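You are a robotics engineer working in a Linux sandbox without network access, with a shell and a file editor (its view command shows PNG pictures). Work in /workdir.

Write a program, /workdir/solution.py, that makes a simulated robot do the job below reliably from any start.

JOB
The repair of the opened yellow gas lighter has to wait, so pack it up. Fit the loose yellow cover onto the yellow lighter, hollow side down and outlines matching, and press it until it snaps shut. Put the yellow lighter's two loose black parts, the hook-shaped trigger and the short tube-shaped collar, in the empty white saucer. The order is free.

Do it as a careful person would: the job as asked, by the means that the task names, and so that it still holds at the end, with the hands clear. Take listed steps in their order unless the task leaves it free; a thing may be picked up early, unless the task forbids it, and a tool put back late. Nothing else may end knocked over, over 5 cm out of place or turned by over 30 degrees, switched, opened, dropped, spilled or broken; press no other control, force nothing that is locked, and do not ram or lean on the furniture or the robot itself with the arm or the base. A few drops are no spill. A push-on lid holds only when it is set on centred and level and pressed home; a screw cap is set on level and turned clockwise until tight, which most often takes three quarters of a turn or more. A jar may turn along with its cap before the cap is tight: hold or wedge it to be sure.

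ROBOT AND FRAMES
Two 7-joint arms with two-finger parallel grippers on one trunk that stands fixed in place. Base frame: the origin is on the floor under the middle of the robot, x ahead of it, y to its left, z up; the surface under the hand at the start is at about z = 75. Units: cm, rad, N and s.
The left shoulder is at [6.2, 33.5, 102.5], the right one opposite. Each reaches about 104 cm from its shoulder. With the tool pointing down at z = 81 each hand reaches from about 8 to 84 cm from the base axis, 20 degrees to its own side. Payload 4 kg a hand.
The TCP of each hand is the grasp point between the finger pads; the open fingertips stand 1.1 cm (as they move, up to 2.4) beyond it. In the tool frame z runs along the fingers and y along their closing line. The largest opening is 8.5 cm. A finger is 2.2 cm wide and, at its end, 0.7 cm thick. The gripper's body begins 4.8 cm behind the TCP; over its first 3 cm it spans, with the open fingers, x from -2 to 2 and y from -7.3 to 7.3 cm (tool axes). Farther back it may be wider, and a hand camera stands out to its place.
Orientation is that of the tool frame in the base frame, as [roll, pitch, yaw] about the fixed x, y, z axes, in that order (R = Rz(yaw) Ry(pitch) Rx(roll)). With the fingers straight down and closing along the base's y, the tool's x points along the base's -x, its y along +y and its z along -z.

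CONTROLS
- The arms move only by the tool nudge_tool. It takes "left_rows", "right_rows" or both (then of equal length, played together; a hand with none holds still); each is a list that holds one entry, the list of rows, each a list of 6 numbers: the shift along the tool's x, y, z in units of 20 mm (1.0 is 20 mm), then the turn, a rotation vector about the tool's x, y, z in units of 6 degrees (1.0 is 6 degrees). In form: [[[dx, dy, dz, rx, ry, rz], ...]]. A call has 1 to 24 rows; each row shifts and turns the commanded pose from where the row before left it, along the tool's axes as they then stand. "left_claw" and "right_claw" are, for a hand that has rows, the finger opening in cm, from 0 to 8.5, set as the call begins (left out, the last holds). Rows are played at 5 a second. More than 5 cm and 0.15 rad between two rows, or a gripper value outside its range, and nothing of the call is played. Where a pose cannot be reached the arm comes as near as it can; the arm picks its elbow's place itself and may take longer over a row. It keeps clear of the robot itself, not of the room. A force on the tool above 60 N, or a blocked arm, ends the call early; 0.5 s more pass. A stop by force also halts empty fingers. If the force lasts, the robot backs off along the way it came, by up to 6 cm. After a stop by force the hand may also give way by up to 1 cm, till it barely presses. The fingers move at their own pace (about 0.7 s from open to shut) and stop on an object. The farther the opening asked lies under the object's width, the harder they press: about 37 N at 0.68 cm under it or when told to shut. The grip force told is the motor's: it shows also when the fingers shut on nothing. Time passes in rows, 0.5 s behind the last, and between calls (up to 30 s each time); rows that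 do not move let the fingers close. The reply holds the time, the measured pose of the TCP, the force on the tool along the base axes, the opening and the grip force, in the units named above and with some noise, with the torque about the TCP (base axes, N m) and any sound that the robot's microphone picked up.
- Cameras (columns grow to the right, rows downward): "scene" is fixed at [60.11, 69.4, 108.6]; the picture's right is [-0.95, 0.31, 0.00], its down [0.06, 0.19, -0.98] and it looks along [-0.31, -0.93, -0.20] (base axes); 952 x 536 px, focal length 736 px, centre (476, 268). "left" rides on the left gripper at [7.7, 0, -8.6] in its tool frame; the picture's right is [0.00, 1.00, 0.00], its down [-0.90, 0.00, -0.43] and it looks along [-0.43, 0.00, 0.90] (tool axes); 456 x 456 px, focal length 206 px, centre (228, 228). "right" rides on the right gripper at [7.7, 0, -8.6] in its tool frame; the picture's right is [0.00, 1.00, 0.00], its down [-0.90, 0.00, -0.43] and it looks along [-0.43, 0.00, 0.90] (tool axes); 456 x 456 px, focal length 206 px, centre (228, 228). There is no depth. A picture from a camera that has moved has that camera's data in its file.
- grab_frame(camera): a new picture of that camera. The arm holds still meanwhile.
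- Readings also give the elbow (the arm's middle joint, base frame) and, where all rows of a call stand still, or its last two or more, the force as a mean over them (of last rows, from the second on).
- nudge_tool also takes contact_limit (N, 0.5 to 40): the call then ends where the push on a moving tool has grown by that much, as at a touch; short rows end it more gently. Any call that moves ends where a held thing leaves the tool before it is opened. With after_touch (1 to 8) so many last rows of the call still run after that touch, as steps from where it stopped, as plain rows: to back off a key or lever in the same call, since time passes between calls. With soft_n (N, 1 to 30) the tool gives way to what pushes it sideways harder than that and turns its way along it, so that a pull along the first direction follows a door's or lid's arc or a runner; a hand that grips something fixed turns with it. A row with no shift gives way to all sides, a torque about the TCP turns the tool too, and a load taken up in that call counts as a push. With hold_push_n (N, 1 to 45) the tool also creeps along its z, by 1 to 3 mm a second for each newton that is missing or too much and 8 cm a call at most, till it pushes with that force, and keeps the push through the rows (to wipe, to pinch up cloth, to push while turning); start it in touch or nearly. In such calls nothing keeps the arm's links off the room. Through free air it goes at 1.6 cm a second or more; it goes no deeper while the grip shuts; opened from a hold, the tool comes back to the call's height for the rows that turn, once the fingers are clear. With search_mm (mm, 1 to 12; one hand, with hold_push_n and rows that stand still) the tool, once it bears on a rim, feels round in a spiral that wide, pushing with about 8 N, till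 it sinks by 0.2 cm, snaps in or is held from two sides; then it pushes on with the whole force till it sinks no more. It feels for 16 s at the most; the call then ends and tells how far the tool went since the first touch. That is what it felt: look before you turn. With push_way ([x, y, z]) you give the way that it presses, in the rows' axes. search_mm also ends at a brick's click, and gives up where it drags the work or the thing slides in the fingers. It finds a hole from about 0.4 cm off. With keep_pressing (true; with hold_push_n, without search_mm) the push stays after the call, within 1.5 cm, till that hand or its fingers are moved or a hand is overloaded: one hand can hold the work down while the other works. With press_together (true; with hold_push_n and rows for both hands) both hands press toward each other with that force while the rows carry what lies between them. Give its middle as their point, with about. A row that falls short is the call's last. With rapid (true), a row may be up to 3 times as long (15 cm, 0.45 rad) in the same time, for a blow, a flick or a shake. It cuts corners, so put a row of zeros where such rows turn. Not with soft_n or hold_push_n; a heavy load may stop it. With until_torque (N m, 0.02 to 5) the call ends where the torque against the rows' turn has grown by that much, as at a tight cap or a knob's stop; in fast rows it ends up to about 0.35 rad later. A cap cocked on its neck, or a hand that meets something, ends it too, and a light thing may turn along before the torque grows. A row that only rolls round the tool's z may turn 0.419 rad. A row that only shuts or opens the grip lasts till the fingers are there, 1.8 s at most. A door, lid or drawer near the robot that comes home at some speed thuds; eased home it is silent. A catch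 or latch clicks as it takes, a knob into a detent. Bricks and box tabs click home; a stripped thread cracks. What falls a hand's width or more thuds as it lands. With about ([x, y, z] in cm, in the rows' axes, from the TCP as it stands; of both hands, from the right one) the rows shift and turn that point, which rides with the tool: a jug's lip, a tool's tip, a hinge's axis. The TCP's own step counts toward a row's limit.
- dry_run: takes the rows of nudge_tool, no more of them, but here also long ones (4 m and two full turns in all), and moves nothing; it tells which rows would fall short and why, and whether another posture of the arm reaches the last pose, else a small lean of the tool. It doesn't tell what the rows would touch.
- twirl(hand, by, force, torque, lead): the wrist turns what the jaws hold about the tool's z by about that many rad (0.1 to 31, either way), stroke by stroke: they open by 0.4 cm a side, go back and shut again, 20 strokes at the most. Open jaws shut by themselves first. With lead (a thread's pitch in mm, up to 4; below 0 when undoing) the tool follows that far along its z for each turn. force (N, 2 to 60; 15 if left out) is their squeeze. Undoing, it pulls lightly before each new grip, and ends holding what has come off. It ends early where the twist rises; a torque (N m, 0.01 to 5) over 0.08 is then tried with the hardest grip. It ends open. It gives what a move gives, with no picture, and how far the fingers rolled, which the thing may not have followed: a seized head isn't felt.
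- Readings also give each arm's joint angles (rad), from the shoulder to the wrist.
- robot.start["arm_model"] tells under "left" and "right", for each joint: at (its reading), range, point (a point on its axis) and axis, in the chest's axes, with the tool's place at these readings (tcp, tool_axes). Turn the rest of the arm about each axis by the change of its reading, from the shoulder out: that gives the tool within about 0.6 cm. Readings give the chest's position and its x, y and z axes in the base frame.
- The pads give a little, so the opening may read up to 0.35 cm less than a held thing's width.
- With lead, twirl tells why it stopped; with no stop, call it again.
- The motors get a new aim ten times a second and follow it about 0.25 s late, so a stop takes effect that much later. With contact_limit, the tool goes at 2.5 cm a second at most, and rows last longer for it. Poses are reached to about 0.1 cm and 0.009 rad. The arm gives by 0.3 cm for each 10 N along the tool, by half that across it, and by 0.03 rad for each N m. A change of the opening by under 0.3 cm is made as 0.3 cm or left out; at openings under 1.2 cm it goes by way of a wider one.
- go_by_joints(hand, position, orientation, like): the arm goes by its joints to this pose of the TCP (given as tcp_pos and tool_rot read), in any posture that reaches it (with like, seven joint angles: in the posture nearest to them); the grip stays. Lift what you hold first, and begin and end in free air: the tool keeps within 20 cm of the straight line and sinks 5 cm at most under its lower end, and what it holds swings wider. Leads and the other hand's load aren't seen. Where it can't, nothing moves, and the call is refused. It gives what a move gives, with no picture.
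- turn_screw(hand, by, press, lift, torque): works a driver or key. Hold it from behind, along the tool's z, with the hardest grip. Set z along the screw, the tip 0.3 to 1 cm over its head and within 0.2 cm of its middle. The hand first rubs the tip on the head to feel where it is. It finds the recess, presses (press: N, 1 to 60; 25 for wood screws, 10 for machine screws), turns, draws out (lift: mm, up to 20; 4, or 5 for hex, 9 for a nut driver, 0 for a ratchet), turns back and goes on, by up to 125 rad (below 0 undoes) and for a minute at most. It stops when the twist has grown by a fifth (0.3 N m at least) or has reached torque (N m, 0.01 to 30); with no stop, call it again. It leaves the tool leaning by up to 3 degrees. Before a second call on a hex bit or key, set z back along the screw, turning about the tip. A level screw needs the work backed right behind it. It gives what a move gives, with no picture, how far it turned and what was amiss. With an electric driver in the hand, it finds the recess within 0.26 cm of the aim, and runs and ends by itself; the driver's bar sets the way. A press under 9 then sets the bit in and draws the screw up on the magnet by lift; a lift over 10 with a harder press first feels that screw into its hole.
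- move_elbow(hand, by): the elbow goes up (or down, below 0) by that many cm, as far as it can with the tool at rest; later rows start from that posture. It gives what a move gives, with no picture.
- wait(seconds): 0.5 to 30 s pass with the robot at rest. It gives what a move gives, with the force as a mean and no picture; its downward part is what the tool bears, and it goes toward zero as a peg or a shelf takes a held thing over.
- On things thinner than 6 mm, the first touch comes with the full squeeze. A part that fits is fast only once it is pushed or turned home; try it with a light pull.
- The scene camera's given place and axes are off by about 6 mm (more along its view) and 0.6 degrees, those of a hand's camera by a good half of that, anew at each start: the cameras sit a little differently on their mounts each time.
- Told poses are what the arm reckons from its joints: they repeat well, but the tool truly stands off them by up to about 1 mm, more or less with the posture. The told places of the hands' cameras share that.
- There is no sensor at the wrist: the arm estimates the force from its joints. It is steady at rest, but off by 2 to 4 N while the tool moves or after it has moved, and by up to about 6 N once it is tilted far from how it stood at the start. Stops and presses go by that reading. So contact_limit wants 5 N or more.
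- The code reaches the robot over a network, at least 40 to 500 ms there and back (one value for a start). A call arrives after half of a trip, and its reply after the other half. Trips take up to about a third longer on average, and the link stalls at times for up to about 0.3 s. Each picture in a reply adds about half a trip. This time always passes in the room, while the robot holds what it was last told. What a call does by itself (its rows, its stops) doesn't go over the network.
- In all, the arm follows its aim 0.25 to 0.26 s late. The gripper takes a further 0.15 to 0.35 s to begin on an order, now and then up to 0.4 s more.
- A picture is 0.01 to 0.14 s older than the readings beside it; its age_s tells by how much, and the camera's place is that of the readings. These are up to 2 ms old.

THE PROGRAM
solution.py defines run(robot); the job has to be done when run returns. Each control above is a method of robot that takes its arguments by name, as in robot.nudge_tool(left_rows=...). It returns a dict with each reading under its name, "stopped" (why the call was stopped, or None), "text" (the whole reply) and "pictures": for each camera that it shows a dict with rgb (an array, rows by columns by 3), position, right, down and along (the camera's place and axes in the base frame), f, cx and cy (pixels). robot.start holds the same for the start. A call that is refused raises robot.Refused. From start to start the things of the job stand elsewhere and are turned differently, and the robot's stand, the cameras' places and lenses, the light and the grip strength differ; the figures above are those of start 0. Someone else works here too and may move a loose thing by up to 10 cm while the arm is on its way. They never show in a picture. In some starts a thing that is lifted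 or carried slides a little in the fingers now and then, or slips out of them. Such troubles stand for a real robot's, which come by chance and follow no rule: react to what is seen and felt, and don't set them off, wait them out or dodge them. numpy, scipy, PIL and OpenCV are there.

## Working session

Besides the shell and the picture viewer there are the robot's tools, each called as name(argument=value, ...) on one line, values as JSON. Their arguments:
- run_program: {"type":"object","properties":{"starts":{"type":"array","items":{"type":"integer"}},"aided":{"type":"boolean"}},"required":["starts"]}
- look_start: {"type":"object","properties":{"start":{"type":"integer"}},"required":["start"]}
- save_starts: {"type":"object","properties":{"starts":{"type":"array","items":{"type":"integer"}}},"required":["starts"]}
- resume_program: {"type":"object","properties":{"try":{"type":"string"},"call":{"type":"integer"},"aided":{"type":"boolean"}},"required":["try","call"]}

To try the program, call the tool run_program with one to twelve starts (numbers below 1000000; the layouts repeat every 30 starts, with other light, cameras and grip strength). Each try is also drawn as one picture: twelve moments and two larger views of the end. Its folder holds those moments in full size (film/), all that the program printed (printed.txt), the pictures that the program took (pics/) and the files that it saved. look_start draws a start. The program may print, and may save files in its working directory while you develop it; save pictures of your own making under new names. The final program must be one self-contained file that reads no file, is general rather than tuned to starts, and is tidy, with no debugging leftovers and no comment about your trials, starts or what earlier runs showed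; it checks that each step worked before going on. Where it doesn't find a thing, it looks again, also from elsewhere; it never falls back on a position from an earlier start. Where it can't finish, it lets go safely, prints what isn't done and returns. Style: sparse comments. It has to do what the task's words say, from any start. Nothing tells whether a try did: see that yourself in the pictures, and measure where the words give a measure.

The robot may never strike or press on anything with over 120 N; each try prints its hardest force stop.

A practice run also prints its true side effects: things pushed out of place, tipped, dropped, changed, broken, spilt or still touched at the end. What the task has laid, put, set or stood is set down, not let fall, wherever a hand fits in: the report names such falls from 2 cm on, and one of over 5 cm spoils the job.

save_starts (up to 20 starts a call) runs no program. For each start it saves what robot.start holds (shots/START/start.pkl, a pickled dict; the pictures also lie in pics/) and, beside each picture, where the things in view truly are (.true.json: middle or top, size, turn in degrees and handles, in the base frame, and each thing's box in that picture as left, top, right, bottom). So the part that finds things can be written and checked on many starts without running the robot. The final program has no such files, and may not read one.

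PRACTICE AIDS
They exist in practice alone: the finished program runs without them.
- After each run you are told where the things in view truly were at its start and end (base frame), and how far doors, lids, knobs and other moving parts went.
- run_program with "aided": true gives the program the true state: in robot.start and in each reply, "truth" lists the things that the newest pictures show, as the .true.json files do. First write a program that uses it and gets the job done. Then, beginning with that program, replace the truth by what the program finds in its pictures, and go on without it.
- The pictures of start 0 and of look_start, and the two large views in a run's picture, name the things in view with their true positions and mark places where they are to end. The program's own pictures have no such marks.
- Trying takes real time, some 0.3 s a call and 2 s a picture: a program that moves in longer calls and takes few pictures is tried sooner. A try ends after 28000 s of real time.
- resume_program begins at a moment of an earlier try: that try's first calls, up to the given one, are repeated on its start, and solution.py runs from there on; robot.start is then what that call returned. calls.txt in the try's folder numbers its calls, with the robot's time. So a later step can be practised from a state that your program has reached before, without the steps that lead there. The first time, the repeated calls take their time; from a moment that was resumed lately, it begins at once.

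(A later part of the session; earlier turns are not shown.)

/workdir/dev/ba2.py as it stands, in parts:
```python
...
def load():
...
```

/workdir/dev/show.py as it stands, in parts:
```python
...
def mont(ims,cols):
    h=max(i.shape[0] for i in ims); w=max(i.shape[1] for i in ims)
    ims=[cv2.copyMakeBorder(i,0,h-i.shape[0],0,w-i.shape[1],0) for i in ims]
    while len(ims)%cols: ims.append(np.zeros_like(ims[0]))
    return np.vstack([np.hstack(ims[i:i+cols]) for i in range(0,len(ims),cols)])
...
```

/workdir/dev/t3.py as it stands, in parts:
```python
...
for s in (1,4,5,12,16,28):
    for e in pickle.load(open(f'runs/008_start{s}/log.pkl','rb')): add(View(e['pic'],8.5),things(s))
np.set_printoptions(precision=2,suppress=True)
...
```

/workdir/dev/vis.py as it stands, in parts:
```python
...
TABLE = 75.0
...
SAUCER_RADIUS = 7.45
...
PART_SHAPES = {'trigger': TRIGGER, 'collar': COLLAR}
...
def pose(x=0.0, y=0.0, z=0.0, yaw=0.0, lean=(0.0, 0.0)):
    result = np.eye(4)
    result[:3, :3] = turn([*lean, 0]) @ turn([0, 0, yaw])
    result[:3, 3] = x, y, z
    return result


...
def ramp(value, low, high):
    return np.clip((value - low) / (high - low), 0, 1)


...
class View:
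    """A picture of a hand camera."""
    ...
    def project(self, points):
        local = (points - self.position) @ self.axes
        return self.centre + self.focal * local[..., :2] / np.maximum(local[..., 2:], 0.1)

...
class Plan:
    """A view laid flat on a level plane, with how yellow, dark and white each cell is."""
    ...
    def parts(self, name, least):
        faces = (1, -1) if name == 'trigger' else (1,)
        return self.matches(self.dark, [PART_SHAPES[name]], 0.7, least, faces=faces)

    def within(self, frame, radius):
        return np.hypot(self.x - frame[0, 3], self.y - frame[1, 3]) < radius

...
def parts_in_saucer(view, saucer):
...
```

```bash
cd /workdir; cat dev/motion.py
```

```text
TOOL_AXES = np.diag([1.0, -1.0, -1.0])
WRIST_LENGTH = 31.0
HOVER = TABLE + 7.5
COVER_GRIP = pose(x=0.4, z=2.35)
COVER_OPENING = 5.6
# Per grip: where it lies on the part, the part's width there, and how much less it is liked.
PART_GRIPS = {
    'trigger': [(pose(), 2.9, 0.0), (pose(-0.55, 1.0, yaw=np.pi / 2), 1.4, 1.2)],
    'collar': [(pose(), 1.6, 0.0), (pose(yaw=np.pi / 2), 3.2, 1.5)],
}


def raised(frame, by):
    return pose(z=by) @ frame


def tip_reach(opening):
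    """How far the fingertips stand beyond the TCP."""
    return np.interp(opening, [1.2, 3, 4, 5, 6, 7, 8.5], [2.42, 2.35, 2.25, 2.1, 1.9, 1.62, 1.07])


class Arm:
    def __init__(self, body, side):
        self.body, self.side = body, side
        self.sign = 1 if side == 'left' else -1
        self.shoulder = np.array([6.2, 33.5 * self.sign, 102.5])
        self.rest = pose(32, 48 * self.sign, 103)
        self.aim = self.measured()
        self.mount = np.linalg.inv(self.aim) @ View(body.readings['pictures'][side], self.opening).frame
        self.table_as_seen = TABLE

    def read(self, name):
        return self.body.readings[f'{self.side}_{name}']

    @property
    def opening(self):
        return self.read('opening')

    def measured(self):
        frame = pose(*self.read('tcp_pos'))
        frame[:3, :3] = Rotation.from_euler('xyz', self.read('tool_rot')).as_matrix() @ TOOL_AXES
        return frame

    def bearing(self, frame):
        dx, dy = frame[:2, 3] - self.shoulder[:2]
        return np.arctan2(dy, dx)

    def twist(self, frame):
        return wrap(angles(frame)[0] - self.bearing(frame))

    def strain(self, frame):
        """A cost that is small well inside the arm's reach and large near its limits."""
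        stretch = np.linalg.norm(frame[:3, 3] + WRIST_LENGTH * frame[:3, 2] - self.shoulder)
        twist = abs(self.twist(frame))
        return (0.3 * max(stretch - 66, 30 - stretch, 0) ** 2 + 20 * max(twist - 2.0, 0) ** 2 + 0.15 * twist)

    def eased(self, frame):
        """The hand pose leaned about its TCP as far as the reach asks for."""
        leans = itertools.product((0, 0.15, -0.15, 0.3, -0.3), (0, 0.15, 0.3, -0.15, -0.3, -0.45))
        return min((frame @ pose(lean=lean) for lean in leans), key=lambda f: self.strain(f) + 3 * tilt(f))

    def rows(self, goal, step):
        (yaw, lean), (goal_yaw, goal_lean) = angles(self.aim), angles(goal)
        shift = goal[:3, 3] - self.aim[:3, 3]
        swing = wrap(goal_yaw - yaw)
        if abs(swing) > 0.05 or np.linalg.norm(shift) > 15:
            # Turn the way round that keeps the last joint off its stop.
            joint = -self.sign * self.read('joint angles')[6]
            twist = joint + wrap(self.twist(self.aim) - joint)
            swing = self.twist(goal) - twist + self.bearing(goal) - self.bearing(self.aim)
        rotation = np.hypot(swing, np.linalg.norm(goal_lean - lean))
        count = int(max(1, np.ceil(np.linalg.norm(shift) / step), np.ceil(rotation / 0.13)))
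        path = [pose(*(self.aim[:3, 3] + t * shift), yaw + t * swing, lean + t * (goal_lean - lean))
                for t in np.linspace(0, 1, count + 1)]
        rows = []
        for before, after in zip(path, path[1:]):
            change = np.linalg.inv(before) @ after
            spin = Rotation.from_matrix(change[:3, :3]).as_rotvec()
            rows.append(np.r_[TOOL_AXES @ change[:3, 3] / 2, TOOL_AXES @ spin / np.radians(6)].tolist())
        return rows

    def play(self, rows, claw=None, **options):
        if claw is not None:
            options[f'{self.side}_claw'] = float(claw)
        for i in range(0, len(rows), 24):
            self.body.nudge(**{f'{self.side}_rows': [rows[i:i + 24]]}, **options)
            if self.body.readings['stopped']:
                self.aim = self.measured()
                return False
        return True

    def go(self, goal, claw=None, step=4.0, **options):
        """Moves in a straight line and tells whether the hand got there."""
        if not self.play(self.rows(goal, step), claw, **options):
            return False
        arrived = np.linalg.norm(self.measured()[:3, 3] - goal[:3, 3]) < 0.5
        self.aim = goal if arrived else self.measured()
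        return arrived

    def travel(self, goal, claw=None, step=4.0):
        """Takes the empty hand somewhere, with the other arm out of the way."""
        for other in self.body.arms:
            if other is not self and distance(other.aim, other.rest) > 1:
                other.park()
        if self.aim[2, 3] < HOVER - 0.5:
            self.go(at_height(self.aim, HOVER))
        return self.go(goal, claw, step)

    def park(self):
        self.go(at_height(self.aim, max(self.aim[2, 3], 92)))
        self.go(self.rest)

    def feel(self, goal, force=5.0, step=0.12):
        """Creeps toward a pose and tells whether something was met on the way."""
        return not self.go(goal, step=step, contact_limit=force) and bool(self.body.readings['stopped'])

    def set_claw(self, opening):
        self.play([[0.0] * 6] * 5, opening)

    def holds(self):
        return self.opening > 0.6 and self.read('finger_force') > 5

    def release(self):
        self.set_claw(min(self.opening + 1.2, 8.5))
        self.go(at_height(self.aim, HOVER))

    def put_down(self):
        if self.holds():
            self.feel(at_height(self.aim, TABLE + 1), step=0.2)
        self.release()

    def look(self):
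        """A new view, which also tells more finely than the readings where the hand stands."""
        picture = self.body.robot.grab_frame(camera=self.side)['pictures'][self.side]
        view = View(picture, self.opening)
        view.hand = view.frame @ np.linalg.inv(self.mount)
        return view

    def look_down_on(self, frame, height):
        """Looks with the empty hand from a height, with the place in the open part of the picture."""
        above = pose(*frame[:2, 3], TABLE + height, self.bearing(frame))
        self.travel(self.eased(above @ pose(x=-4)), claw=8.5)
        return self.look()


class Body:
    def __init__(self, robot):
        self.robot, self.readings = robot, robot.start
        self.snapped = False
        self.arms = [Arm(self, 'left'), Arm(self, 'right')]

    def nudge(self, **arguments):
        self.readings = self.robot.nudge_tool(**arguments)
        self.snapped |= 'snap' in str(self.readings.get('heard'))

    def nearest_arm(self, frame):
        return min(self.arms, key=lambda arm: abs(np.linalg.norm(frame[:2, 3] - arm.shoulder[:2]) - 40))


class Survey:
    """Pairs of views from high above the table, taken when needed and from new places each round."""

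    STATIONS = [(0, pose(38, 18, 103)), (1, pose(38, -20, 103)), (1, pose(54, -4, 103, lean=(0, -0.3)))]
    CHANGES = [pose(), pose(-3, 9, 2, 0.6), pose(-3, -9, 2, -0.6)]

    def __init__(self, body):
        self.body = body
        self.changes = itertools.cycle(self.CHANGES)
        self.pairs = []

    def forget(self):
        self.pairs = []

    def take(self):
        change = next(self.changes)
        for index, station in self.STATIONS:
            arm = self.body.arms[index]
            pair = []
            for offset in (-4, 4):
                arm.travel(pose(*change[:3, 3]) @ station @ pose(y=offset, yaw=angles(change)[0]), claw=8.5)
                pair.append(arm.look())
            self.pairs.append(pair)

    def sightings(self, detect):
        """Poses on which both views of a pair agree, as they do only for things on the table."""
        for _ in self.CHANGES:
            if not self.pairs:
                self.take()
            agreed = []
            for first, second in self.pairs:
                centre = first.position[:2] + 15 * first.axes[:2, 2]
                others = detect(second, centre, 32)
                agreed += [(score + other_score, frame) for score, frame in detect(first, centre, 32)
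                           for other_score, other in others if distance(frame, other) < 0.8]
            told = []
            for _, frame in sorted(agreed, key=lambda item: -item[0]):
                if all(distance(frame, earlier) > 3 for earlier in told):
                    told.append(frame)
                    yield frame
            self.forget()


class CoverJob:
    def __init__(self, body, survey):
        self.body, self.survey = body, survey
        self.cover = self.lighter = None
        self.handled = False

    def find(self, name):
        for guess in self.survey.sightings(lambda view, *area: see_shells(view, name, *area)):
            seen = self.look_closer(self.body.nearest_arm(guess), name, guess)
            if seen is not None:
                return seen
        return None

    def look_closer(self, arm, name, guess):
        return best(see_shells(arm.look_down_on(guess, 16), name, guess[:2, 3], 16, lean_spread=(0.03, 0.03)))

    def run(self):
        for _ in range(6):
            if self.lighter is None:
                self.lighter = self.find('lighter')
            if self.cover is None:
                self.cover = self.find('cover')
            if self.cover is None or self.lighter is None:
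                return False
            arm, grip = self.choose_grip()
            if self.pick(arm, grip):
                self.fit(arm, grip)
            if self.body.snapped:
                return self.check(arm)
            self.survey.forget()
        return False

    def choose_grip(self):
        options = itertools.product(self.body.arms, (COVER_GRIP, COVER_GRIP @ pose(yaw=np.pi)))
        return min(options, key=lambda o: o[0].strain(self.cover @ o[1]) + o[0].strain(self.lighter @ o[1]))

    def sight_cover(self, arm, grip):
        """Follows the cover until it is seen from right above its grip."""
        for _ in range(4):
            arm.travel(pose(*(self.cover @ grip)[:2, 3], HOVER, angles(self.cover @ grip)[0]), claw=8.5)
            seen = best(see_shells(arm.look(), 'cover', self.cover[:2, 3], 12, lean_spread=(0.1, 0.1)))
            if seen is None:
                seen = self.look_closer(arm, 'cover', self.cover)
                if seen is None:
                    break
            elif mismatch(seen, self.cover) < 1.5:
                return seen
            self.cover = seen
        return None

    def pick(self, arm, grip):
        self.cover = cover = self.sight_cover(arm, grip)
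        if cover is None:
            return False
        if not self.handled:
            arm.table_as_seen = cover[2, 3]
        self.handled = True
        rise = cover[2, 3] - arm.table_as_seen
        flat = pose(*cover[:2, 3], TABLE, angles(cover)[0])
        on_table = rise < 0.4 and tilt(cover) < 0.06
        goal = (flat if on_table else at_height(cover, TABLE + rise)) @ grip
        arm.go(raised(goal, 1.6), claw=COVER_OPENING)
        if on_table:
            touched = arm.feel(raised(goal, -1.2))
            if not touched or arm.aim[2, 3] > goal[2, 3] + 0.1:
                arm.release()
                return False
            arm.go(at_height(goal, arm.aim[2, 3] + 0.36))
        elif arm.feel(goal):
            arm.go(raised(arm.aim, 0.3))
        arm.set_claw(0)
        if not 3.6 < arm.opening < 4.7:
            arm.set_claw(COVER_OPENING)
            arm.release()
            return False
        return True

    def held_cover(self, view, held):
        """Where the cover sits in the hand, or None if that can't be seen."""
        expected = view.hand @ held
        cover, share = fit_shell(view, 'cover', expected, (0.01, 0.03))
        if share < 0.55:
            cover = best(see_shells(view, 'cover', expected[:2, 3], 3, expected[2, 3], (0.03, 0.15)))
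        return None if cover is None else np.linalg.inv(view.hand) @ cover

    def sight_lighter(self, arm, grip, held):
        """Holds the cover beside the lighter and measures both in one picture."""
        for _ in range(5):
            above = at_height(self.lighter @ grip, TABLE + 3 + grip[2, 3])
            sides = sorted((above @ pose(-4, y) for y in (-6.5, 6.5)), key=lambda f: distance(f, arm.aim))
            for side in sides:
                if not arm.go(side, step=3) and not arm.holds():
                    return None
                view = arm.look()
                held = self.held_cover(view, held)
                if held is None or not arm.holds():
                    return None
                seen = best(see_shells(view, 'lighter', self.lighter[:2, 3], 12))
                if seen is not None:
                    break
            else:
                self.lighter = None
                return None
            moved, self.lighter = mismatch(seen, self.lighter), seen
            if moved < 1.0:
                arm.table_as_seen = seen[2, 3] - SHELL_DEPTH
                return held
        return None

    def lower_cover(self, arm, held):
        """Lowers the cover until it touches and tells whether it lies in its seat."""
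        seat = self.lighter @ np.linalg.inv(held)
        if not (arm.go(raised(seat, 2.0), step=2) and arm.go(raised(seat, 0.9), step=0.4)):
            return False
        view = arm.look()
        again = self.held_cover(view, held)
        if again is None or mismatch(again, held) > 0.15:
            return False
        goal = seat @ np.linalg.inv(view.hand) @ arm.aim
        arm.go(raised(goal, 0.6))
        touched = arm.feel(raised(goal, -0.5), step=0.08)
        return touched and arm.holds() and -0.15 < arm.aim[2, 3] - seat[2, 3] < 0.35

    def fit(self, arm, grip):
        held = np.linalg.inv(grip)
        origin = arm.aim
        forces = [22, 30]
        for _ in range(5):
            arm.go(at_height(arm.aim, TABLE + 3 + grip[2, 3]), step=1)
            held = self.sight_lighter(arm, grip, held) if arm.holds() else None
            if held is None or tilt(held) > 0.1 or mismatch(held, np.linalg.inv(grip)) > 1.2:
                break
            if self.lower_cover(arm, held):
                arm.feel(raised(arm.aim, -1.5), forces.pop(0), step=0.1)
                if self.body.snapped or not forces:
                    arm.release()
                    if not self.body.snapped:
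                        self.press_with_fingertips(arm, grip)
                    self.cover = self.lighter
                    return
        if arm.holds() and distance(origin, self.lighter if self.lighter is not None else origin) > 6:
            arm.go(at_height(origin, arm.aim[2, 3]), step=3)
        self.cover = pose(*(arm.aim @ np.linalg.inv(grip))[:2, 3], TABLE, angles(arm.aim @ np.linalg.inv(grip))[0])
        arm.put_down()

    def press_with_fingertips(self, arm, grip):
        cover = best(see_shells(arm.look(), 'cover', self.lighter[:2, 3], 3, self.lighter[2, 3], (0.03, 0.03)))
        if cover is None or mismatch(cover, self.lighter) > 0.3:
            return
        for x in (-0.8, -3.5, 5.5):
            spot = pose(*placed(cover, np.array([x, -0.4, 0]))[:2], HOVER, angles(arm.aim)[0])
            arm.go(spot, claw=0)
            arm.go(at_height(spot, TABLE + 5.2))
            arm.feel(at_height(spot, TABLE + 2), 40, step=0.15)
            arm.go(spot)
            if self.body.snapped:
                return

    def check(self, arm):
        """After the snap the cover has to lie on the lighter, with none of the works showing."""
        for view in (arm.look, lambda: arm.look_down_on(self.lighter, 14)):
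            view = view()
            place = self.lighter[:2, 3], 12, self.lighter[2, 3]
            if see_shells(view, 'cover', *place) and not see_shells(view, 'lighter', *place):
                return True
        return False


class PartsJob:
    def __init__(self, body, survey):
        self.body, self.survey = body, survey
        self.saucer = None
        self.misses = {name: [0] * len(grips) for name, grips in PART_GRIPS.items()}

    def run(self):
        """Returns the names of the parts that aren't in the saucer."""
        tries = dict.fromkeys(PART_SHAPES, 5)
        arm = None
        while True:
            stowed = self.inspect_saucer(arm)
            missing = [name for name in PART_SHAPES if name not in (stowed or ())]
            name = next((name for name in missing if tries[name] > 0), None)
            if stowed is None or name is None:
                return missing
            tries[name] -= 1
            sighted = self.find(name)
            if sighted is None:
                tries[name] = 0
                continue
            arm = sighted[0]
            if self.pick(name, *sighted):
                self.lay_in_saucer(arm)
            self.survey.forget()

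    def inspect_saucer(self, arm):
        known = [] if self.saucer is None else [self.saucer]
        for guess in itertools.chain(known, self.survey.sightings(see_saucers)):
            for _ in range(2):
                view = (arm or self.body.nearest_arm(guess)).look_down_on(guess, 16)
                saucer = best(see_saucers(view, guess[:2, 3], 12, 0.65))
                if saucer is None:
                    break
                if distance(saucer, guess) < 3:
                    self.saucer = saucer
                    return parts_in_saucer(view, saucer)
                guess = saucer
        return None

    def over_saucer(self, arm, z):
        above = pose(*self.saucer[:2, 3], z, arm.bearing(self.saucer))
        return arm.eased(above)

    def choose_grip(self, name, part, plan=None):
        """The arm, hand pose and opening for the grip that is easiest to reach and has most room."""
        options = []
        for index, (spot, width, dislike) in enumerate(PART_GRIPS[name]):
            grip = part @ spot
            yaw = np.arctan2(grip[1, 0], grip[0, 0])
            opening = width + 1.7
            cost = dislike + 0.8 * self.misses[name][index]
            if plan is not None:
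                room = (width / 2 + 0.5, opening / 2 + 0.9)
                level = pose(*grip[:2, 3], 0, yaw)
                fingers = plan.box(level, (-1.3, 1.3), room) | plan.box(level, (-1.3, 1.3), (-room[1], -room[0]))
                cost += 8 * np.maximum.reduce([plan.yellow, plan.dark, 0.5 * plan.white])[fingers].mean()
            for arm, half_turn, roll, pitch in itertools.product(
                    self.body.arms, (0, np.pi), (0, 0.12, -0.12), (0, 0.15, 0.3, -0.15, -0.3, -0.45, -0.6)):
                hand = (pose(*grip[:2, 3], TABLE + 0.5, yaw + half_turn) @ pose(lean=(roll, pitch))
                        @ pose(x=-0.9 * pitch, z=1.9))
                reach = np.linalg.norm(self.saucer[:2, 3] - arm.shoulder[:2])
                effort = (arm.strain(hand) + 2 * abs(pitch) + 6 * abs(roll) + 0.15 * max(reach - 62, 0)
                          + 0.01 * min(distance(hand, arm.aim), 30) + 0.05 * abs(arm.twist(hand) - arm.twist(arm.aim)))
                options.append((cost + effort, arm, hand, opening, index))
        return min(options, key=lambda option: option[0])[1:]

    def find(self, name):
        """Follows sightings of a part until it is seen from right above its grip."""
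        def outside(frame):
            return distance(frame, self.saucer) > SAUCER_RADIUS - 1

        for part in filter(outside, self.survey.sightings(lambda view, *area: see_parts(view, name, *area))):
            arm, hand, *_ = self.choose_grip(name, part)
            for _ in range(4):
                arm.travel(at_height(hand, HOVER), claw=8.5)
                seen, plan = confirm_parts(arm.look(), name, part[:2, 3])
                if not any(map(outside, seen)):
                    seen, plan = confirm_parts(arm.look_down_on(part, 15), name, part[:2, 3])
                part, looked_with = next(filter(outside, seen), None), arm
                if part is None:
                    break
                arm, hand, opening, index = self.choose_grip(name, part, plan)
                if arm is looked_with and distance(hand, arm.aim) < 2 and abs(arm.twist(hand) - arm.twist(arm.aim)) < 0.5:
                    return arm, hand, opening, index
        return None

    def pick(self, name, arm, hand, opening, index):
        corners = np.array([(x, y * (opening / 2 + 0.7), -tip_reach(opening)) for x in (-1.1, 1.1) for y in (-1, 1)])
        landing = raised(hand, TABLE - placed(hand, corners)[:, 2].min())
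        arm.go(raised(landing, 2.0), claw=opening)
        if arm.feel(raised(landing, -0.8), step=0.14) and arm.aim[2, 3] < landing[2, 3] + 0.45:
            arm.go(at_height(landing, arm.aim[2, 3] + 0.1 + tip_reach(opening - 1.7) - tip_reach(opening)))
            arm.set_claw(0)
            if arm.holds() and arm.go(raised(arm.aim, 3.4), step=1) and arm.holds():
                return True
        self.misses[name][index] += 1
        arm.set_claw(opening)
        arm.release()
        return False

    def lay_in_saucer(self, arm):
        z = arm.aim[2, 3]
        shifts = iter([(-8, 0), (0, 9), (0, -9), (8, 0)])
        shift = (0, 0)
        for _ in range(8):
            hand = self.over_saucer(arm, z)
            camera = (hand @ arm.mount)[:2, 3] - hand[:2, 3]
            arm.go(pose(*(shift - 0.8 * camera)) @ hand, step=3)
            if not arm.holds():
                break
            view = arm.look()
            saucer = best(see_saucers(view, self.saucer[:2, 3], 12, 0.45))
            if saucer is None:
                shift = next(shifts, None)
                if shift is None:
                    break
                continue
            moved, self.saucer, shift = distance(saucer, self.saucer), saucer, (0, 0)
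            if moved < 2:
                arm.go(self.free_spot(arm, view, z), step=2)
                break
        arm.put_down()

    def free_spot(self, arm, view, z):
        """A hand pose near the saucer's middle that keeps part and fingers off what lies there."""
        plan = Plan(view, TABLE + 1.0, 0.15, self.saucer[:2, 3], 9)
        taken = plan.dark * plan.seen * plan.within(self.saucer, 5.5)
        centred = self.over_saucer(arm, z)
        centred = pose(*(1.9 * centred[:2, 2])) @ centred
        half = arm.opening / 2 + 1.3
        options = []
        for x, y in itertools.product(np.arange(-2, 2.1, 0.5), np.arange(-3, 3.1, 0.5)):
            level = pose(*self.saucer[:2, 3], 0, angles(centred)[0]) @ pose(x, y)
            overlap = taken[plan.box(level, (-2.3, 2.3), (-half, half))].sum() * plan.cell ** 2
            cost = 2 * overlap + abs(np.hypot(x, y) - 1.5) + 0.5 * abs(x)
            options.append((cost, pose(*(level[:2, 3] - self.saucer[:2, 3])) @ centred))
        return min(options, key=lambda option: option[0])[1]


def run(robot):
    body = Body(robot)
    survey = Survey(body)
    closed, missing = False, list(PART_SHAPES)
    try:
        closed = CoverJob(body, survey).run()
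        missing = PartsJob(body, survey).run()
    except robot.Refused as refusal:
        print(f'The robot refused a move: {refusal}')
    for arm in body.arms:
        if arm.holds():
            arm.put_down()
        arm.park()
    if not closed:
        print("Not done: the cover isn't snapped onto the lighter.")
    for name in missing:
        print(f"Not done: the {name} isn't in the saucer.")
```

```bash
cd /workdir; cat dev/hook.py; cat dev/sum.py; cat dev/show.py
```

```text
# ---- practice instrumentation ----
import pickle as _pk
np.set_printoptions(precision=2, suppress=True, linewidth=200)
_LOG = []; _TR = open('trace.txt', 'w')
def _f(v):
    if isinstance(v, np.ndarray) and v.shape == (4, 4):
        y, l = np.arctan2(v[1, 0], v[0, 0]), angles(v)[1]
        return '<%.2f %.2f %.2f y%.1f l%.1f,%.1f>' % (*v[:3, 3], np.degrees(y), *np.degrees(l))
    if isinstance(v, (list, tuple)): return '(' + ' '.join(_f(x) for x in v) + ')'
    if isinstance(v, Arm): return v.side
    if isinstance(v, (float, np.floating)): return '%.2f' % v
    if isinstance(v, (View, Plan)): return '#%s' % getattr(v, 'n', '')
    if isinstance(v, (CoverJob, PartsJob, Survey)) or callable(v): return ''
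    return str(v)
def _t(*a): print(*a, file=_TR, flush=True)
def _wrap(owner, name, post=None):
    fn = owner[name] if isinstance(owner, dict) else getattr(owner, name)
    def w(*a, **k):
        r = fn(*a, **k)
        _t(name, _f(a), {x: _f(y) for x, y in k.items()} or '', '->', _f(r), post(*a) if post else '')
        return r
    if isinstance(owner, dict): owner[name] = w
    else: setattr(owner, name, w)
def _st(arm, *a):
    r = arm.body.readings
    tr = ' '.join('%s%s/%s/%s' % (t['name'].split()[-1][:3], t['centre'], t['yaw'], t['tilt']) for t in r.get('truth', []) if t['name'] in ('lighter cover', 'gas lighter')) if arm.aim[2, 3] < 80 else ''
    return 't%.0f z%.2f o%.2f g%.0f F%s %s %s %s' % (r['time'], arm.read('tcp_pos')[2], arm.opening, arm.read('finger_force'), arm.read('contact_force'), (r['stopped'] or '').split('): ')[-1][:32], r.get('heard') or '', tr)
_look = Arm.look
def _l(self):
    v = _look(self); v.n = len(_LOG)
    _LOG.append(dict(tag=self.side, opening=self.opening, hand=v.hand, pic=dict(rgb=v.rgb.astype(np.uint8), position=v.position, right=v.axes[:, 0], down=v.axes[:, 1], along=v.axes[:, 2], f=v.focal, cx=228., cy=228.)))
    _t('look', v.n, _f(v.hand)); return v
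Arm.look = _l
for _n in ('go', 'set_claw'): _wrap(Arm, _n, _st)
for _n in ('see_shells', 'see_saucers', 'see_parts', 'confirm_parts', 'parts_in_saucer'): _wrap(globals(), _n)
for _n in ('pick', 'held_cover', 'sight_lighter', 'lower_cover', 'check', 'press_with_fingertips'): _wrap(CoverJob, _n)
for _n in ('pick', 'find', 'choose_grip'): _wrap(PartsJob, _n)
_run = run
def run(robot):
    try: _run(robot)
    finally: _pk.dump(_LOG, open('log.pkl', 'wb')); print('pictures', len(_LOG))
import sys,re,glob
for d in sorted(glob.glob(f'/workdir/runs/{sys.argv[1]}_start*'),key=lambda p:int(p.split('start')[-1])):
    out=[]; L=open(d+'/trace.txt').read().split('\n'); seat=None; prev=None
    for i,l in enumerate(L):
        res=l.split('->')[-1].strip()
        if l.startswith('pick'):
            w=l.split(); out.append(('C' if w[2] in('left','right') else w[2][:2])+('L' if 'left' in l else 'R')+('f' if 'y180.0' in l and w[2] in('left','right') else '')+('' if res=='True' else '!MISS'))
        if l.startswith('sight_lighter') and res=='None': out.append('!nosight')
        if l.startswith('go') and "'step': '0.40'" in l: seat=float(l.split('<')[1].split()[2])-0.9
        if l.startswith('held_cover') and seat: 
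            a=re.findall(r'<([^>]*)>',l); g=lambda s:[float(x) for x in s.replace('y','').replace('l','').replace(',',' ').split()]
            if len(a)==2: out.append('dh(%.2f,%.2f,%.2f)'%tuple(y-x for x,y in list(zip(g(a[0]),g(a[1])))[:3]))
        if l.startswith('go') and "'step': '0.08'" in l: out.append('gap%.2f'%(float(re.search(r' z([\d.]+) ',res).group(1))-seat))
        if l.startswith('lower_cover'):
            seat=None
            if res!='True': out.append('!noseat')
        if l.startswith('go') and re.search(r"'contact_limit': '[1-4]\d'",l): out.append('p'+re.search(r"'contact_limit': '(\d+)'",l).group(1))
        if l.startswith(('go','set_claw')) and ' snap' in res: out.append('SNAP')
        if l.startswith('go') and 'left the tool' in res: out.append('!SLIP')
        elif l.startswith('go') and res.startswith('False') and 'contact_limit' not in l: out.append('!short')
        if l.startswith('check') and res!='True': out.append('!check')
        if l.startswith('parts_in_saucer'): out.append('['+''.join(sorted(x[0] for x in re.findall(r"'(\w+)'",res)))+']')
        if l.startswith('confirm_parts') and res.startswith('(()'): out.append('x')
    print(d.split('start')[-1],' '.join(out),'pics',sum(l.startswith('look') for l in L))
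import pickle,cv2,numpy as np,sys
def mont(ims,cols):
    h=max(i.shape[0] for i in ims); w=max(i.shape[1] for i in ims)
    ims=[cv2.copyMakeBorder(i,0,h-i.shape[0],0,w-i.shape[1],0) for i in ims]
    while len(ims)%cols: ims.append(np.zeros_like(ims[0]))
    return np.vstack([np.hstack(ims[i:i+cols]) for i in range(0,len(ims),cols)])
if __name__=='__main__':
    L=pickle.load(open(sys.argv[1],'rb'))
    sc=float(sys.argv[2]); cols=int(sys.argv[3])
    idx=[int(a) for a in sys.argv[4:]] or range(len(L))
    ims=[]
    for i in idx:
        e=L[i]
        im=cv2.resize(e['pic']['rgb'][...,::-1].copy(),None,fx=sc,fy=sc,interpolation=cv2.INTER_CUBIC)
        cv2.putText(im,f"{i} {e['tag']}",(5,20),0,0.6,(0,0,255),2); ims.append(im)
    cv2.imwrite('/workdir/dev/v.png',mont(ims,cols))
```

```bash
cd /workdir; python3 dev/sum.py 010; grep -n "parts_in_saucer" runs/010_start*/trace.txt | cut -c1-160
```

```text
0 CL dh(-0.05,0.01,-0.04) gap0.15 p22 SNAP [] trR [t] coR [ct] pics 25
1 CL dh(0.02,-0.02,-0.01) gap0.17 p22 SNAP [] trR [t] !short coR [ct] pics 25
2 CL !SLIP !noseat CL dh(-0.02,-0.01,0.02) gap0.15 p22 SNAP [] trR!MISS [] trR [t] coR [c] [ct] pics 61
3 CL dh(-0.02,0.00,-0.01) gap0.80 !noseat dh(-0.01,-0.01,-0.06) gap0.32 p22 SNAP [] trL [t] coL [ct] pics 33
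5 CL !SLIP CL !SLIP !nosight CL !SLIP !noseat CL!MISS CL dh(-0.03,0.00,-0.11) gap0.14 p22 SNAP [] trR [t] coR [ct] pics 40
6 CL !SLIP !nosight CL !SLIP !nosight CL CL !noseat dh(0.00,0.00,-0.03) gap0.15 p22 dh(-0.02,-0.01,-0.10) gap0.38 !noseat dh(0.00,-0.01,-0.04) gap0.37 !noseat !noseat CL !SLIP !noseat CR!MISS [] x x x x x x trR [t] coR [c] [c] pics 83
7 CL !SLIP !nosight CR !SLIP !nosight CR dh(-0.03,0.00,-0.11) gap0.22 p22 SNAP [] trR [t] coR [ct] pics 35
8 CL dh(-0.04,-0.01,-0.13) gap0.18 p22 SNAP [] x trR [t] coR [ct] pics 27
runs/010_start0/trace.txt:78:parts_in_saucer (#12 <38.24 -46.36 77.00 y0.0 l0.0,0.0>)  -> set() 
runs/010_start0/trace.txt:107:parts_in_saucer (#15 <38.09 -46.51 77.00 y0.0 l0.0,0.0>)  -> {'trigger'} 
runs/010_start0/trace.txt:152:parts_in_saucer (#24 <38.09 -46.66 77.00 y0.0 l0.0,0.0>)  -> {'trigger', 'collar'} 
runs/010_start1/trace.txt:77:parts_in_saucer (#12 <39.06 -34.86 77.00 y0.0 l0.0,0.0>)  -> set() 
runs/010_start1/trace.txt:106:parts_in_saucer (#15 <38.91 -35.16 77.00 y0.0 l0.0,0.0>)  -> {'trigger'} 
runs/010_start1/trace.txt:151:parts_in_saucer (#24 <38.91 -35.16 77.00 y0.0 l0.0,0.0>)  -> {'collar', 'trigger'} 
runs/010_start2/trace.txt:110:parts_in_saucer (#21 <39.79 -30.43 77.00 y0.0 l0.0,0.0>)  -> set() 
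runs/010_start2/trace.txt:134:parts_in_saucer (#23 <39.79 -30.43 77.00 y0.0 l0.0,0.0>)  -> set() 
runs/010_start2/trace.txt:179:parts_in_saucer (#32 <39.79 -30.43 77.00 y0.0 l0.0,0.0>)  -> {'trigger'} 
runs/010_start2/trace.txt:224:parts_in_saucer (#41 <39.79 -30.43 77.00 y0.0 l0.0,0.0>)  -> {'collar'} 
runs/010_start2/trace.txt:295:parts_in_saucer (#60 <39.79 -30.43 77.00 y0.0 l0.0,0.0>)  -> {'collar', 'trigger'} 
runs/010_start3/trace.txt:115:parts_in_saucer (#20 <36.04 -1.75 77.00 y0.0 l0.0,0.0>)  -> set() 
runs/010_start3/trace.txt:146:parts_in_saucer (#23 <36.49 -1.00 77.00 y0.0 l0.0,0.0>)  -> {'trigger'} 
runs/010_start3/trace.txt:191:parts_in_saucer (#32 <36.49 -1.00 77.00 y0.0 l0.0,0.0>)  -> {'trigger', 'collar'} 
runs/010_start5/trace.txt:156:parts_in_saucer (#27 <40.07 -40.75 77.00 y0.0 l0.0,0.0>)  -> set() 
runs/010_start5/trace.txt:185:parts_in_saucer (#30 <39.92 -41.20 77.00 y0.0 l0.0,0.0>)  -> {'trigger'} 
runs/010_start5/trace.txt:230:parts_in_saucer (#39 <39.77 -41.05 77.00 y0.0 l0.0,0.0>)  -> {'collar', 'trigger'} 
runs/010_start6/trace.txt:225:parts_in_saucer (#35 <40.22 -14.65 77.00 y0.0 l0.0,0.0>)  -> set() 
runs/010_start6/trace.txt:312:parts_in_saucer (#54 <40.22 -14.65 77.00 y0.0 l0.0,0.0>)  -> {'trigger'} 
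runs/010_start6/trace.txt:357:parts_in_saucer (#63 <40.22 -14.65 77.00 y0.0 l0.0,0.0>)  -> {'collar'} 
runs/010_start6/trace.txt:428:parts_in_saucer (#82 <40.22 -14.65 77.00 y0.0 l0.0,0.0>)  -> {'collar'} 
runs/010_start7/trace.txt:125:parts_in_saucer (#22 <48.99 -35.14 77.00 y0.0 l0.0,0.0>)  -> set() 
runs/010_start7/trace.txt:154:parts_in_saucer (#25 <48.99 -35.14 77.00 y0.0 l0.0,0.0>)  -> {'trigger'} 
runs/010_start7/trace.txt:199:parts_in_saucer (#34 <48.99 -35.14 77.00 y0.0 l0.0,0.0>)  -> {'collar', 'trigger'} 
runs/010_start8/trace.txt:77:parts_in_saucer (#12 <48.99 -29.25 77.00 y0.0 l0.0,0.0>)  -> set() 
runs/010_start8/trace.txt:113:parts_in_saucer (#17 <48.84 -29.70 77.00 y0.0 l0.0,0.0>)  -> {'trigger'} 
runs/010_start8/trace.txt:158:parts_in_saucer (#26 <48.99 -29.70 77.00 y0.0 l0.0,0.0>)  -> {'collar', 'trigger'} 
```

```bash
cd /workdir; cat > dev/t4.py <<'E'
import sys,pickle,re,glob
sys.path.insert(0,'/workdir/dev')
from vis import *
from show import mont
ims=[]
for d in sorted(glob.glob(f'/workdir/runs/{sys.argv[1]}_start*')):
    L=pickle.load(open(d+'/log.pkl','rb'))
    for l in open(d+'/trace.txt'):
        if l.startswith('parts_in_saucer'):
            m=re.search(r'#(\d+) <([-\d.]+) ([-\d.]+)',l); e=L[int(m[1])]
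            v=View(e['pic'],e['opening']); s=pose(float(m[2]),float(m[3]),77)
            plan = Plan(v, TABLE + 1.0, 0.1, s[:2, 3], 10)
            px=v.project(np.dstack([plan.x,plan.y,np.full_like(plan.x,76)])).astype(np.float32)
            rgb=cv2.remap(v.rgb,px,None,cv2.INTER_LINEAR)
            dk=plan.dark*plan.within(s, SAUCER_RADIUS - 0.8) * plan.seen
            a=dk.sum()*.01
            print(d[-7:],m[1],round(a,1),v.table_level,parts_in_saucer(v,s))
            if a>2:
                im=np.hstack([rgb[30:170,30:170,::-1],np.repeat(255*dk[30:170,30:170,None],3,2)]).astype(np.uint8)
                cv2.putText(im,d[-1]+' '+m[1]+' %.1f'%a,(140,12),0,0.45,(0,0,255),1); ims.append(im)
cv2.imwrite('/workdir/dev/v.png',mont(ims,4))
E
python3 dev/t4.py 010
```

```text
_start0 12 0.0 127.0 set()
_start0 15 3.5 114.0 {'trigger'}
_start0 24 8.0 124.0 {'trigger', 'collar'}
_start1 12 0.0 75.0 set()
_start1 15 3.4 85.0 {'trigger'}
_start1 24 7.7 86.0 {'trigger', 'collar'}
_start2 21 0.0 134.0 set()
_start2 23 0.0 128.0 set()
_start2 32 2.9 135.0 {'trigger'}
_start2 41 6.9 135.0 {'collar'}
_start2 60 7.2 126.0 {'trigger', 'collar'}
_start3 20 0.0 133.0 set()
_start3 23 3.3 138.0 {'trigger'}
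_start3 32 7.7 126.0 {'trigger', 'collar'}
_start5 27 0.0 109.0 set()
_start5 30 3.6 117.0 {'trigger'}
_start5 39 9.1 110.0 {'trigger', 'collar'}
_start6 35 0.0 115.0 set()
_start6 54 2.6 122.0 {'trigger'}
_start6 63 6.2 110.0 {'collar'}
_start6 82 6.1 116.0 {'collar'}
_start7 22 0.0 121.0 set()
_start7 25 3.4 109.0 {'trigger'}
_start7 34 7.9 112.0 {'trigger', 'collar'}
_start8 12 0.0 105.0 set()
_start8 17 3.6 110.0 {'trigger'}
_start8 26 8.2 127.0 {'trigger', 'collar'}
```

View /workdir/dev/v.png

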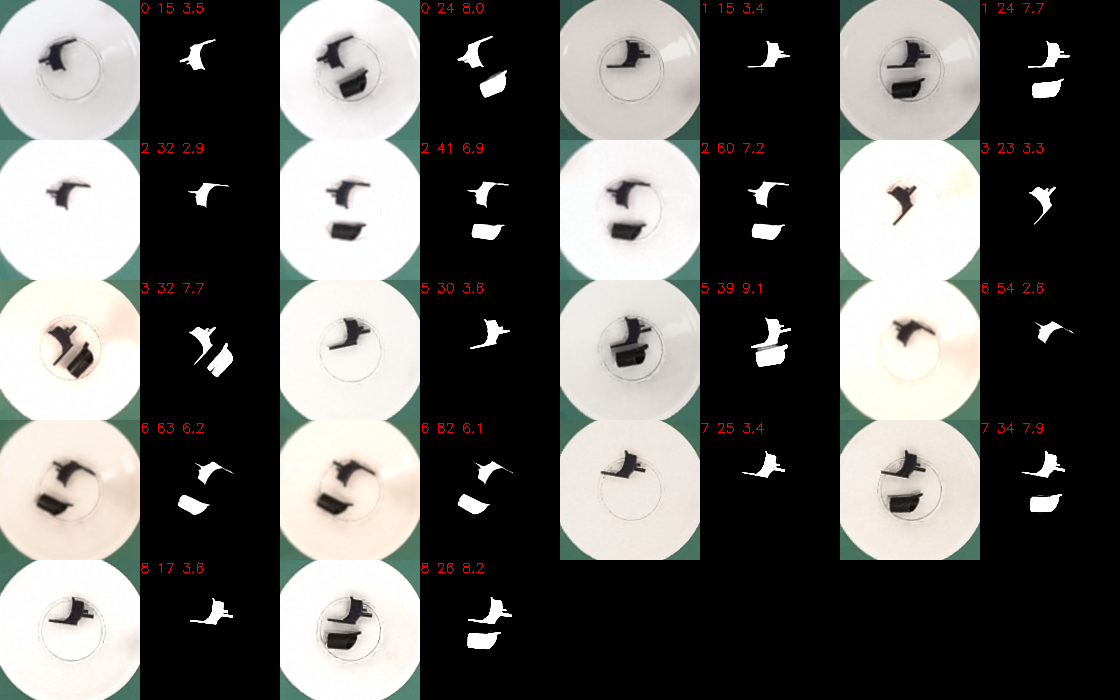

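```bash
cd /workdir; cat > dev/t5.py <<'E'
import sys,pickle,re,glob
sys.path.insert(0,'/workdir/dev')
from vis import *
from show import mont
ims=[]
for d in sorted(glob.glob(f'/workdir/runs/{sys.argv[1]}_start*')):
    L=pickle.load(open(d+'/log.pkl','rb'))
    for l in open(d+'/trace.txt'):
        if l.startswith('parts_in_saucer'):
            m=re.search(r'#(\d+) <([-\d.]+) ([-\d.]+)',l); e=L[int(m[1])]
            v=View(e['pic'],e['opening']); s=pose(float(m[2]),float(m[3]),77)
            plan = Plan(v, TABLE + 1.0, 0.1, s[:2, 3], 10)
            px=v.project(np.dstack([plan.x,plan.y,np.full_like(plan.x,76)])).astype(np.float32)
            rgb=cv2.remap(v.rgb,px,None,cv2.INTER_LINEAR)
            ins=plan.within(s, SAUCER_RADIUS - 0.8) * plan.seen
            val=rgb.max(2); w=np.median(val[ins])
            o=[]
            for hi,lo in ((0.55,0.45),(0.65,0.5),(0.7,0.55),(0.8,0.6)):
                dk=ramp(val/w,hi,lo)*ins
                o.append(round(dk.sum()*.01,1))
            dk=ramp(val/w,0.65,0.5)*ins
            plan.dark=dk
            sc={n:[round(float(x[0]),2) for x in plan.parts(n,0.3)] for n in PART_SHAPES}
            print(d[-7:],m[1],w,o,sc)
E
python3 dev/t5.py 010 | sed 's/np.float..//g'
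```

```text
_start0 12 254.61328 [(0.0), (0.0), (0.0), (0.0)] {'trigger': [], 'collar': []}
_start0 15 227.02637 [(4.1), (4.5), (4.7), (5.3)] {'trigger': [0.86], 'collar': [0.68]}
_start0 24 241.4375 [(9.2), (10.0), (10.6), (11.9)] {'trigger': [0.88, 0.68], 'collar': [0.91, 0.67]}
_start1 12 194.29297 [(0.0), (0.0), (0.0), (0.0)] {'trigger': [], 'collar': []}
_start1 15 212.0 [(4.2), (4.5), (4.7), (5.3)] {'trigger': [0.88], 'collar': [0.69]}
_start1 24 208.65625 [(9.0), (9.5), (10.1), (11.5)] {'trigger': [0.87, 0.7], 'collar': [0.92, 0.7]}
_start2 21 254.9707 [(0.0), (0.0), (0.0), (0.0)] {'trigger': [], 'collar': []}
_start2 23 254.9668 [(0.0), (0.0), (0.0), (0.0)] {'trigger': [], 'collar': []}
_start2 32 254.95117 [(3.4), (3.8), (4.1), (4.5)] {'trigger': [0.79], 'collar': [0.62]}
_start2 41 254.91211 [(7.7), (8.4), (8.9), (9.7)] {'trigger': [0.8, 0.72], 'collar': [0.9, 0.64]}
_start2 60 250.0039 [(8.2), (8.9), (9.5), (10.7)] {'trigger': [0.84, 0.72], 'collar': [0.91, 0.67]}
_start3 20 254.7207 [(0.0), (0.0), (0.0), (0.0)] {'trigger': [], 'collar': []}
_start3 23 254.98438 [(3.6), (3.9), (4.1), (4.3)] {'trigger': [0.79], 'collar': [0.62]}
_start3 32 254.85938 [(8.5), (9.1), (9.6), (10.7)] {'trigger': [0.84, 0.71], 'collar': [0.92, 0.62]}
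_start5 27 236.74414 [(0.0), (0.0), (0.0), (0.0)] {'trigger': [], 'collar': []}
_start5 30 251.51758 [(4.2), (4.5), (4.8), (5.3)] {'trigger': [0.88], 'collar': [0.67]}
_start5 39 224.75 [(10.3), (11.0), (11.4), (12.5)] {'trigger': [0.7, 0.67, 0.36], 'collar': [0.71, 0.49]}
_start6 35 254.97559 [(0.0), (0.0), (0.0), (0.0)] {'trigger': [], 'collar': []}
_start6 54 255.0 [(3.3), (3.8), (4.1), (4.6)] {'trigger': [0.79], 'collar': [0.63]}
_start6 63 246.66797 [(7.7), (8.5), (9.1), (10.1)] {'trigger': [0.82, 0.72], 'collar': [0.88, 0.65]}
_start6 82 254.54688 [(7.6), (8.3), (8.8), (9.7)] {'trigger': [0.81, 0.72], 'collar': [0.88, 0.65]}
_start7 22 254.90723 [(0.0), (0.0), (0.0), (0.0)] {'trigger': [], 'collar': []}
_start7 25 239.09375 [(3.9), (4.2), (4.3), (4.6)] {'trigger': [0.83], 'collar': [0.64]}
_start7 34 239.53125 [(8.8), (9.4), (9.8), (10.7)] {'trigger': [0.85, 0.71], 'collar': [0.93, 0.66]}
_start8 12 253.50977 [(0.0), (0.0), (0.0), (0.0)] {'trigger': [], 'collar': []}
_start8 17 254.5625 [(4.1), (4.3), (4.5), (5.1)] {'trigger': [0.85], 'collar': [0.66]}
_start8 26 254.4375 [(8.8), (9.5), (10.1), (11.8)] {'trigger': [0.85, 0.68], 'collar': [0.91, 0.62]}
```

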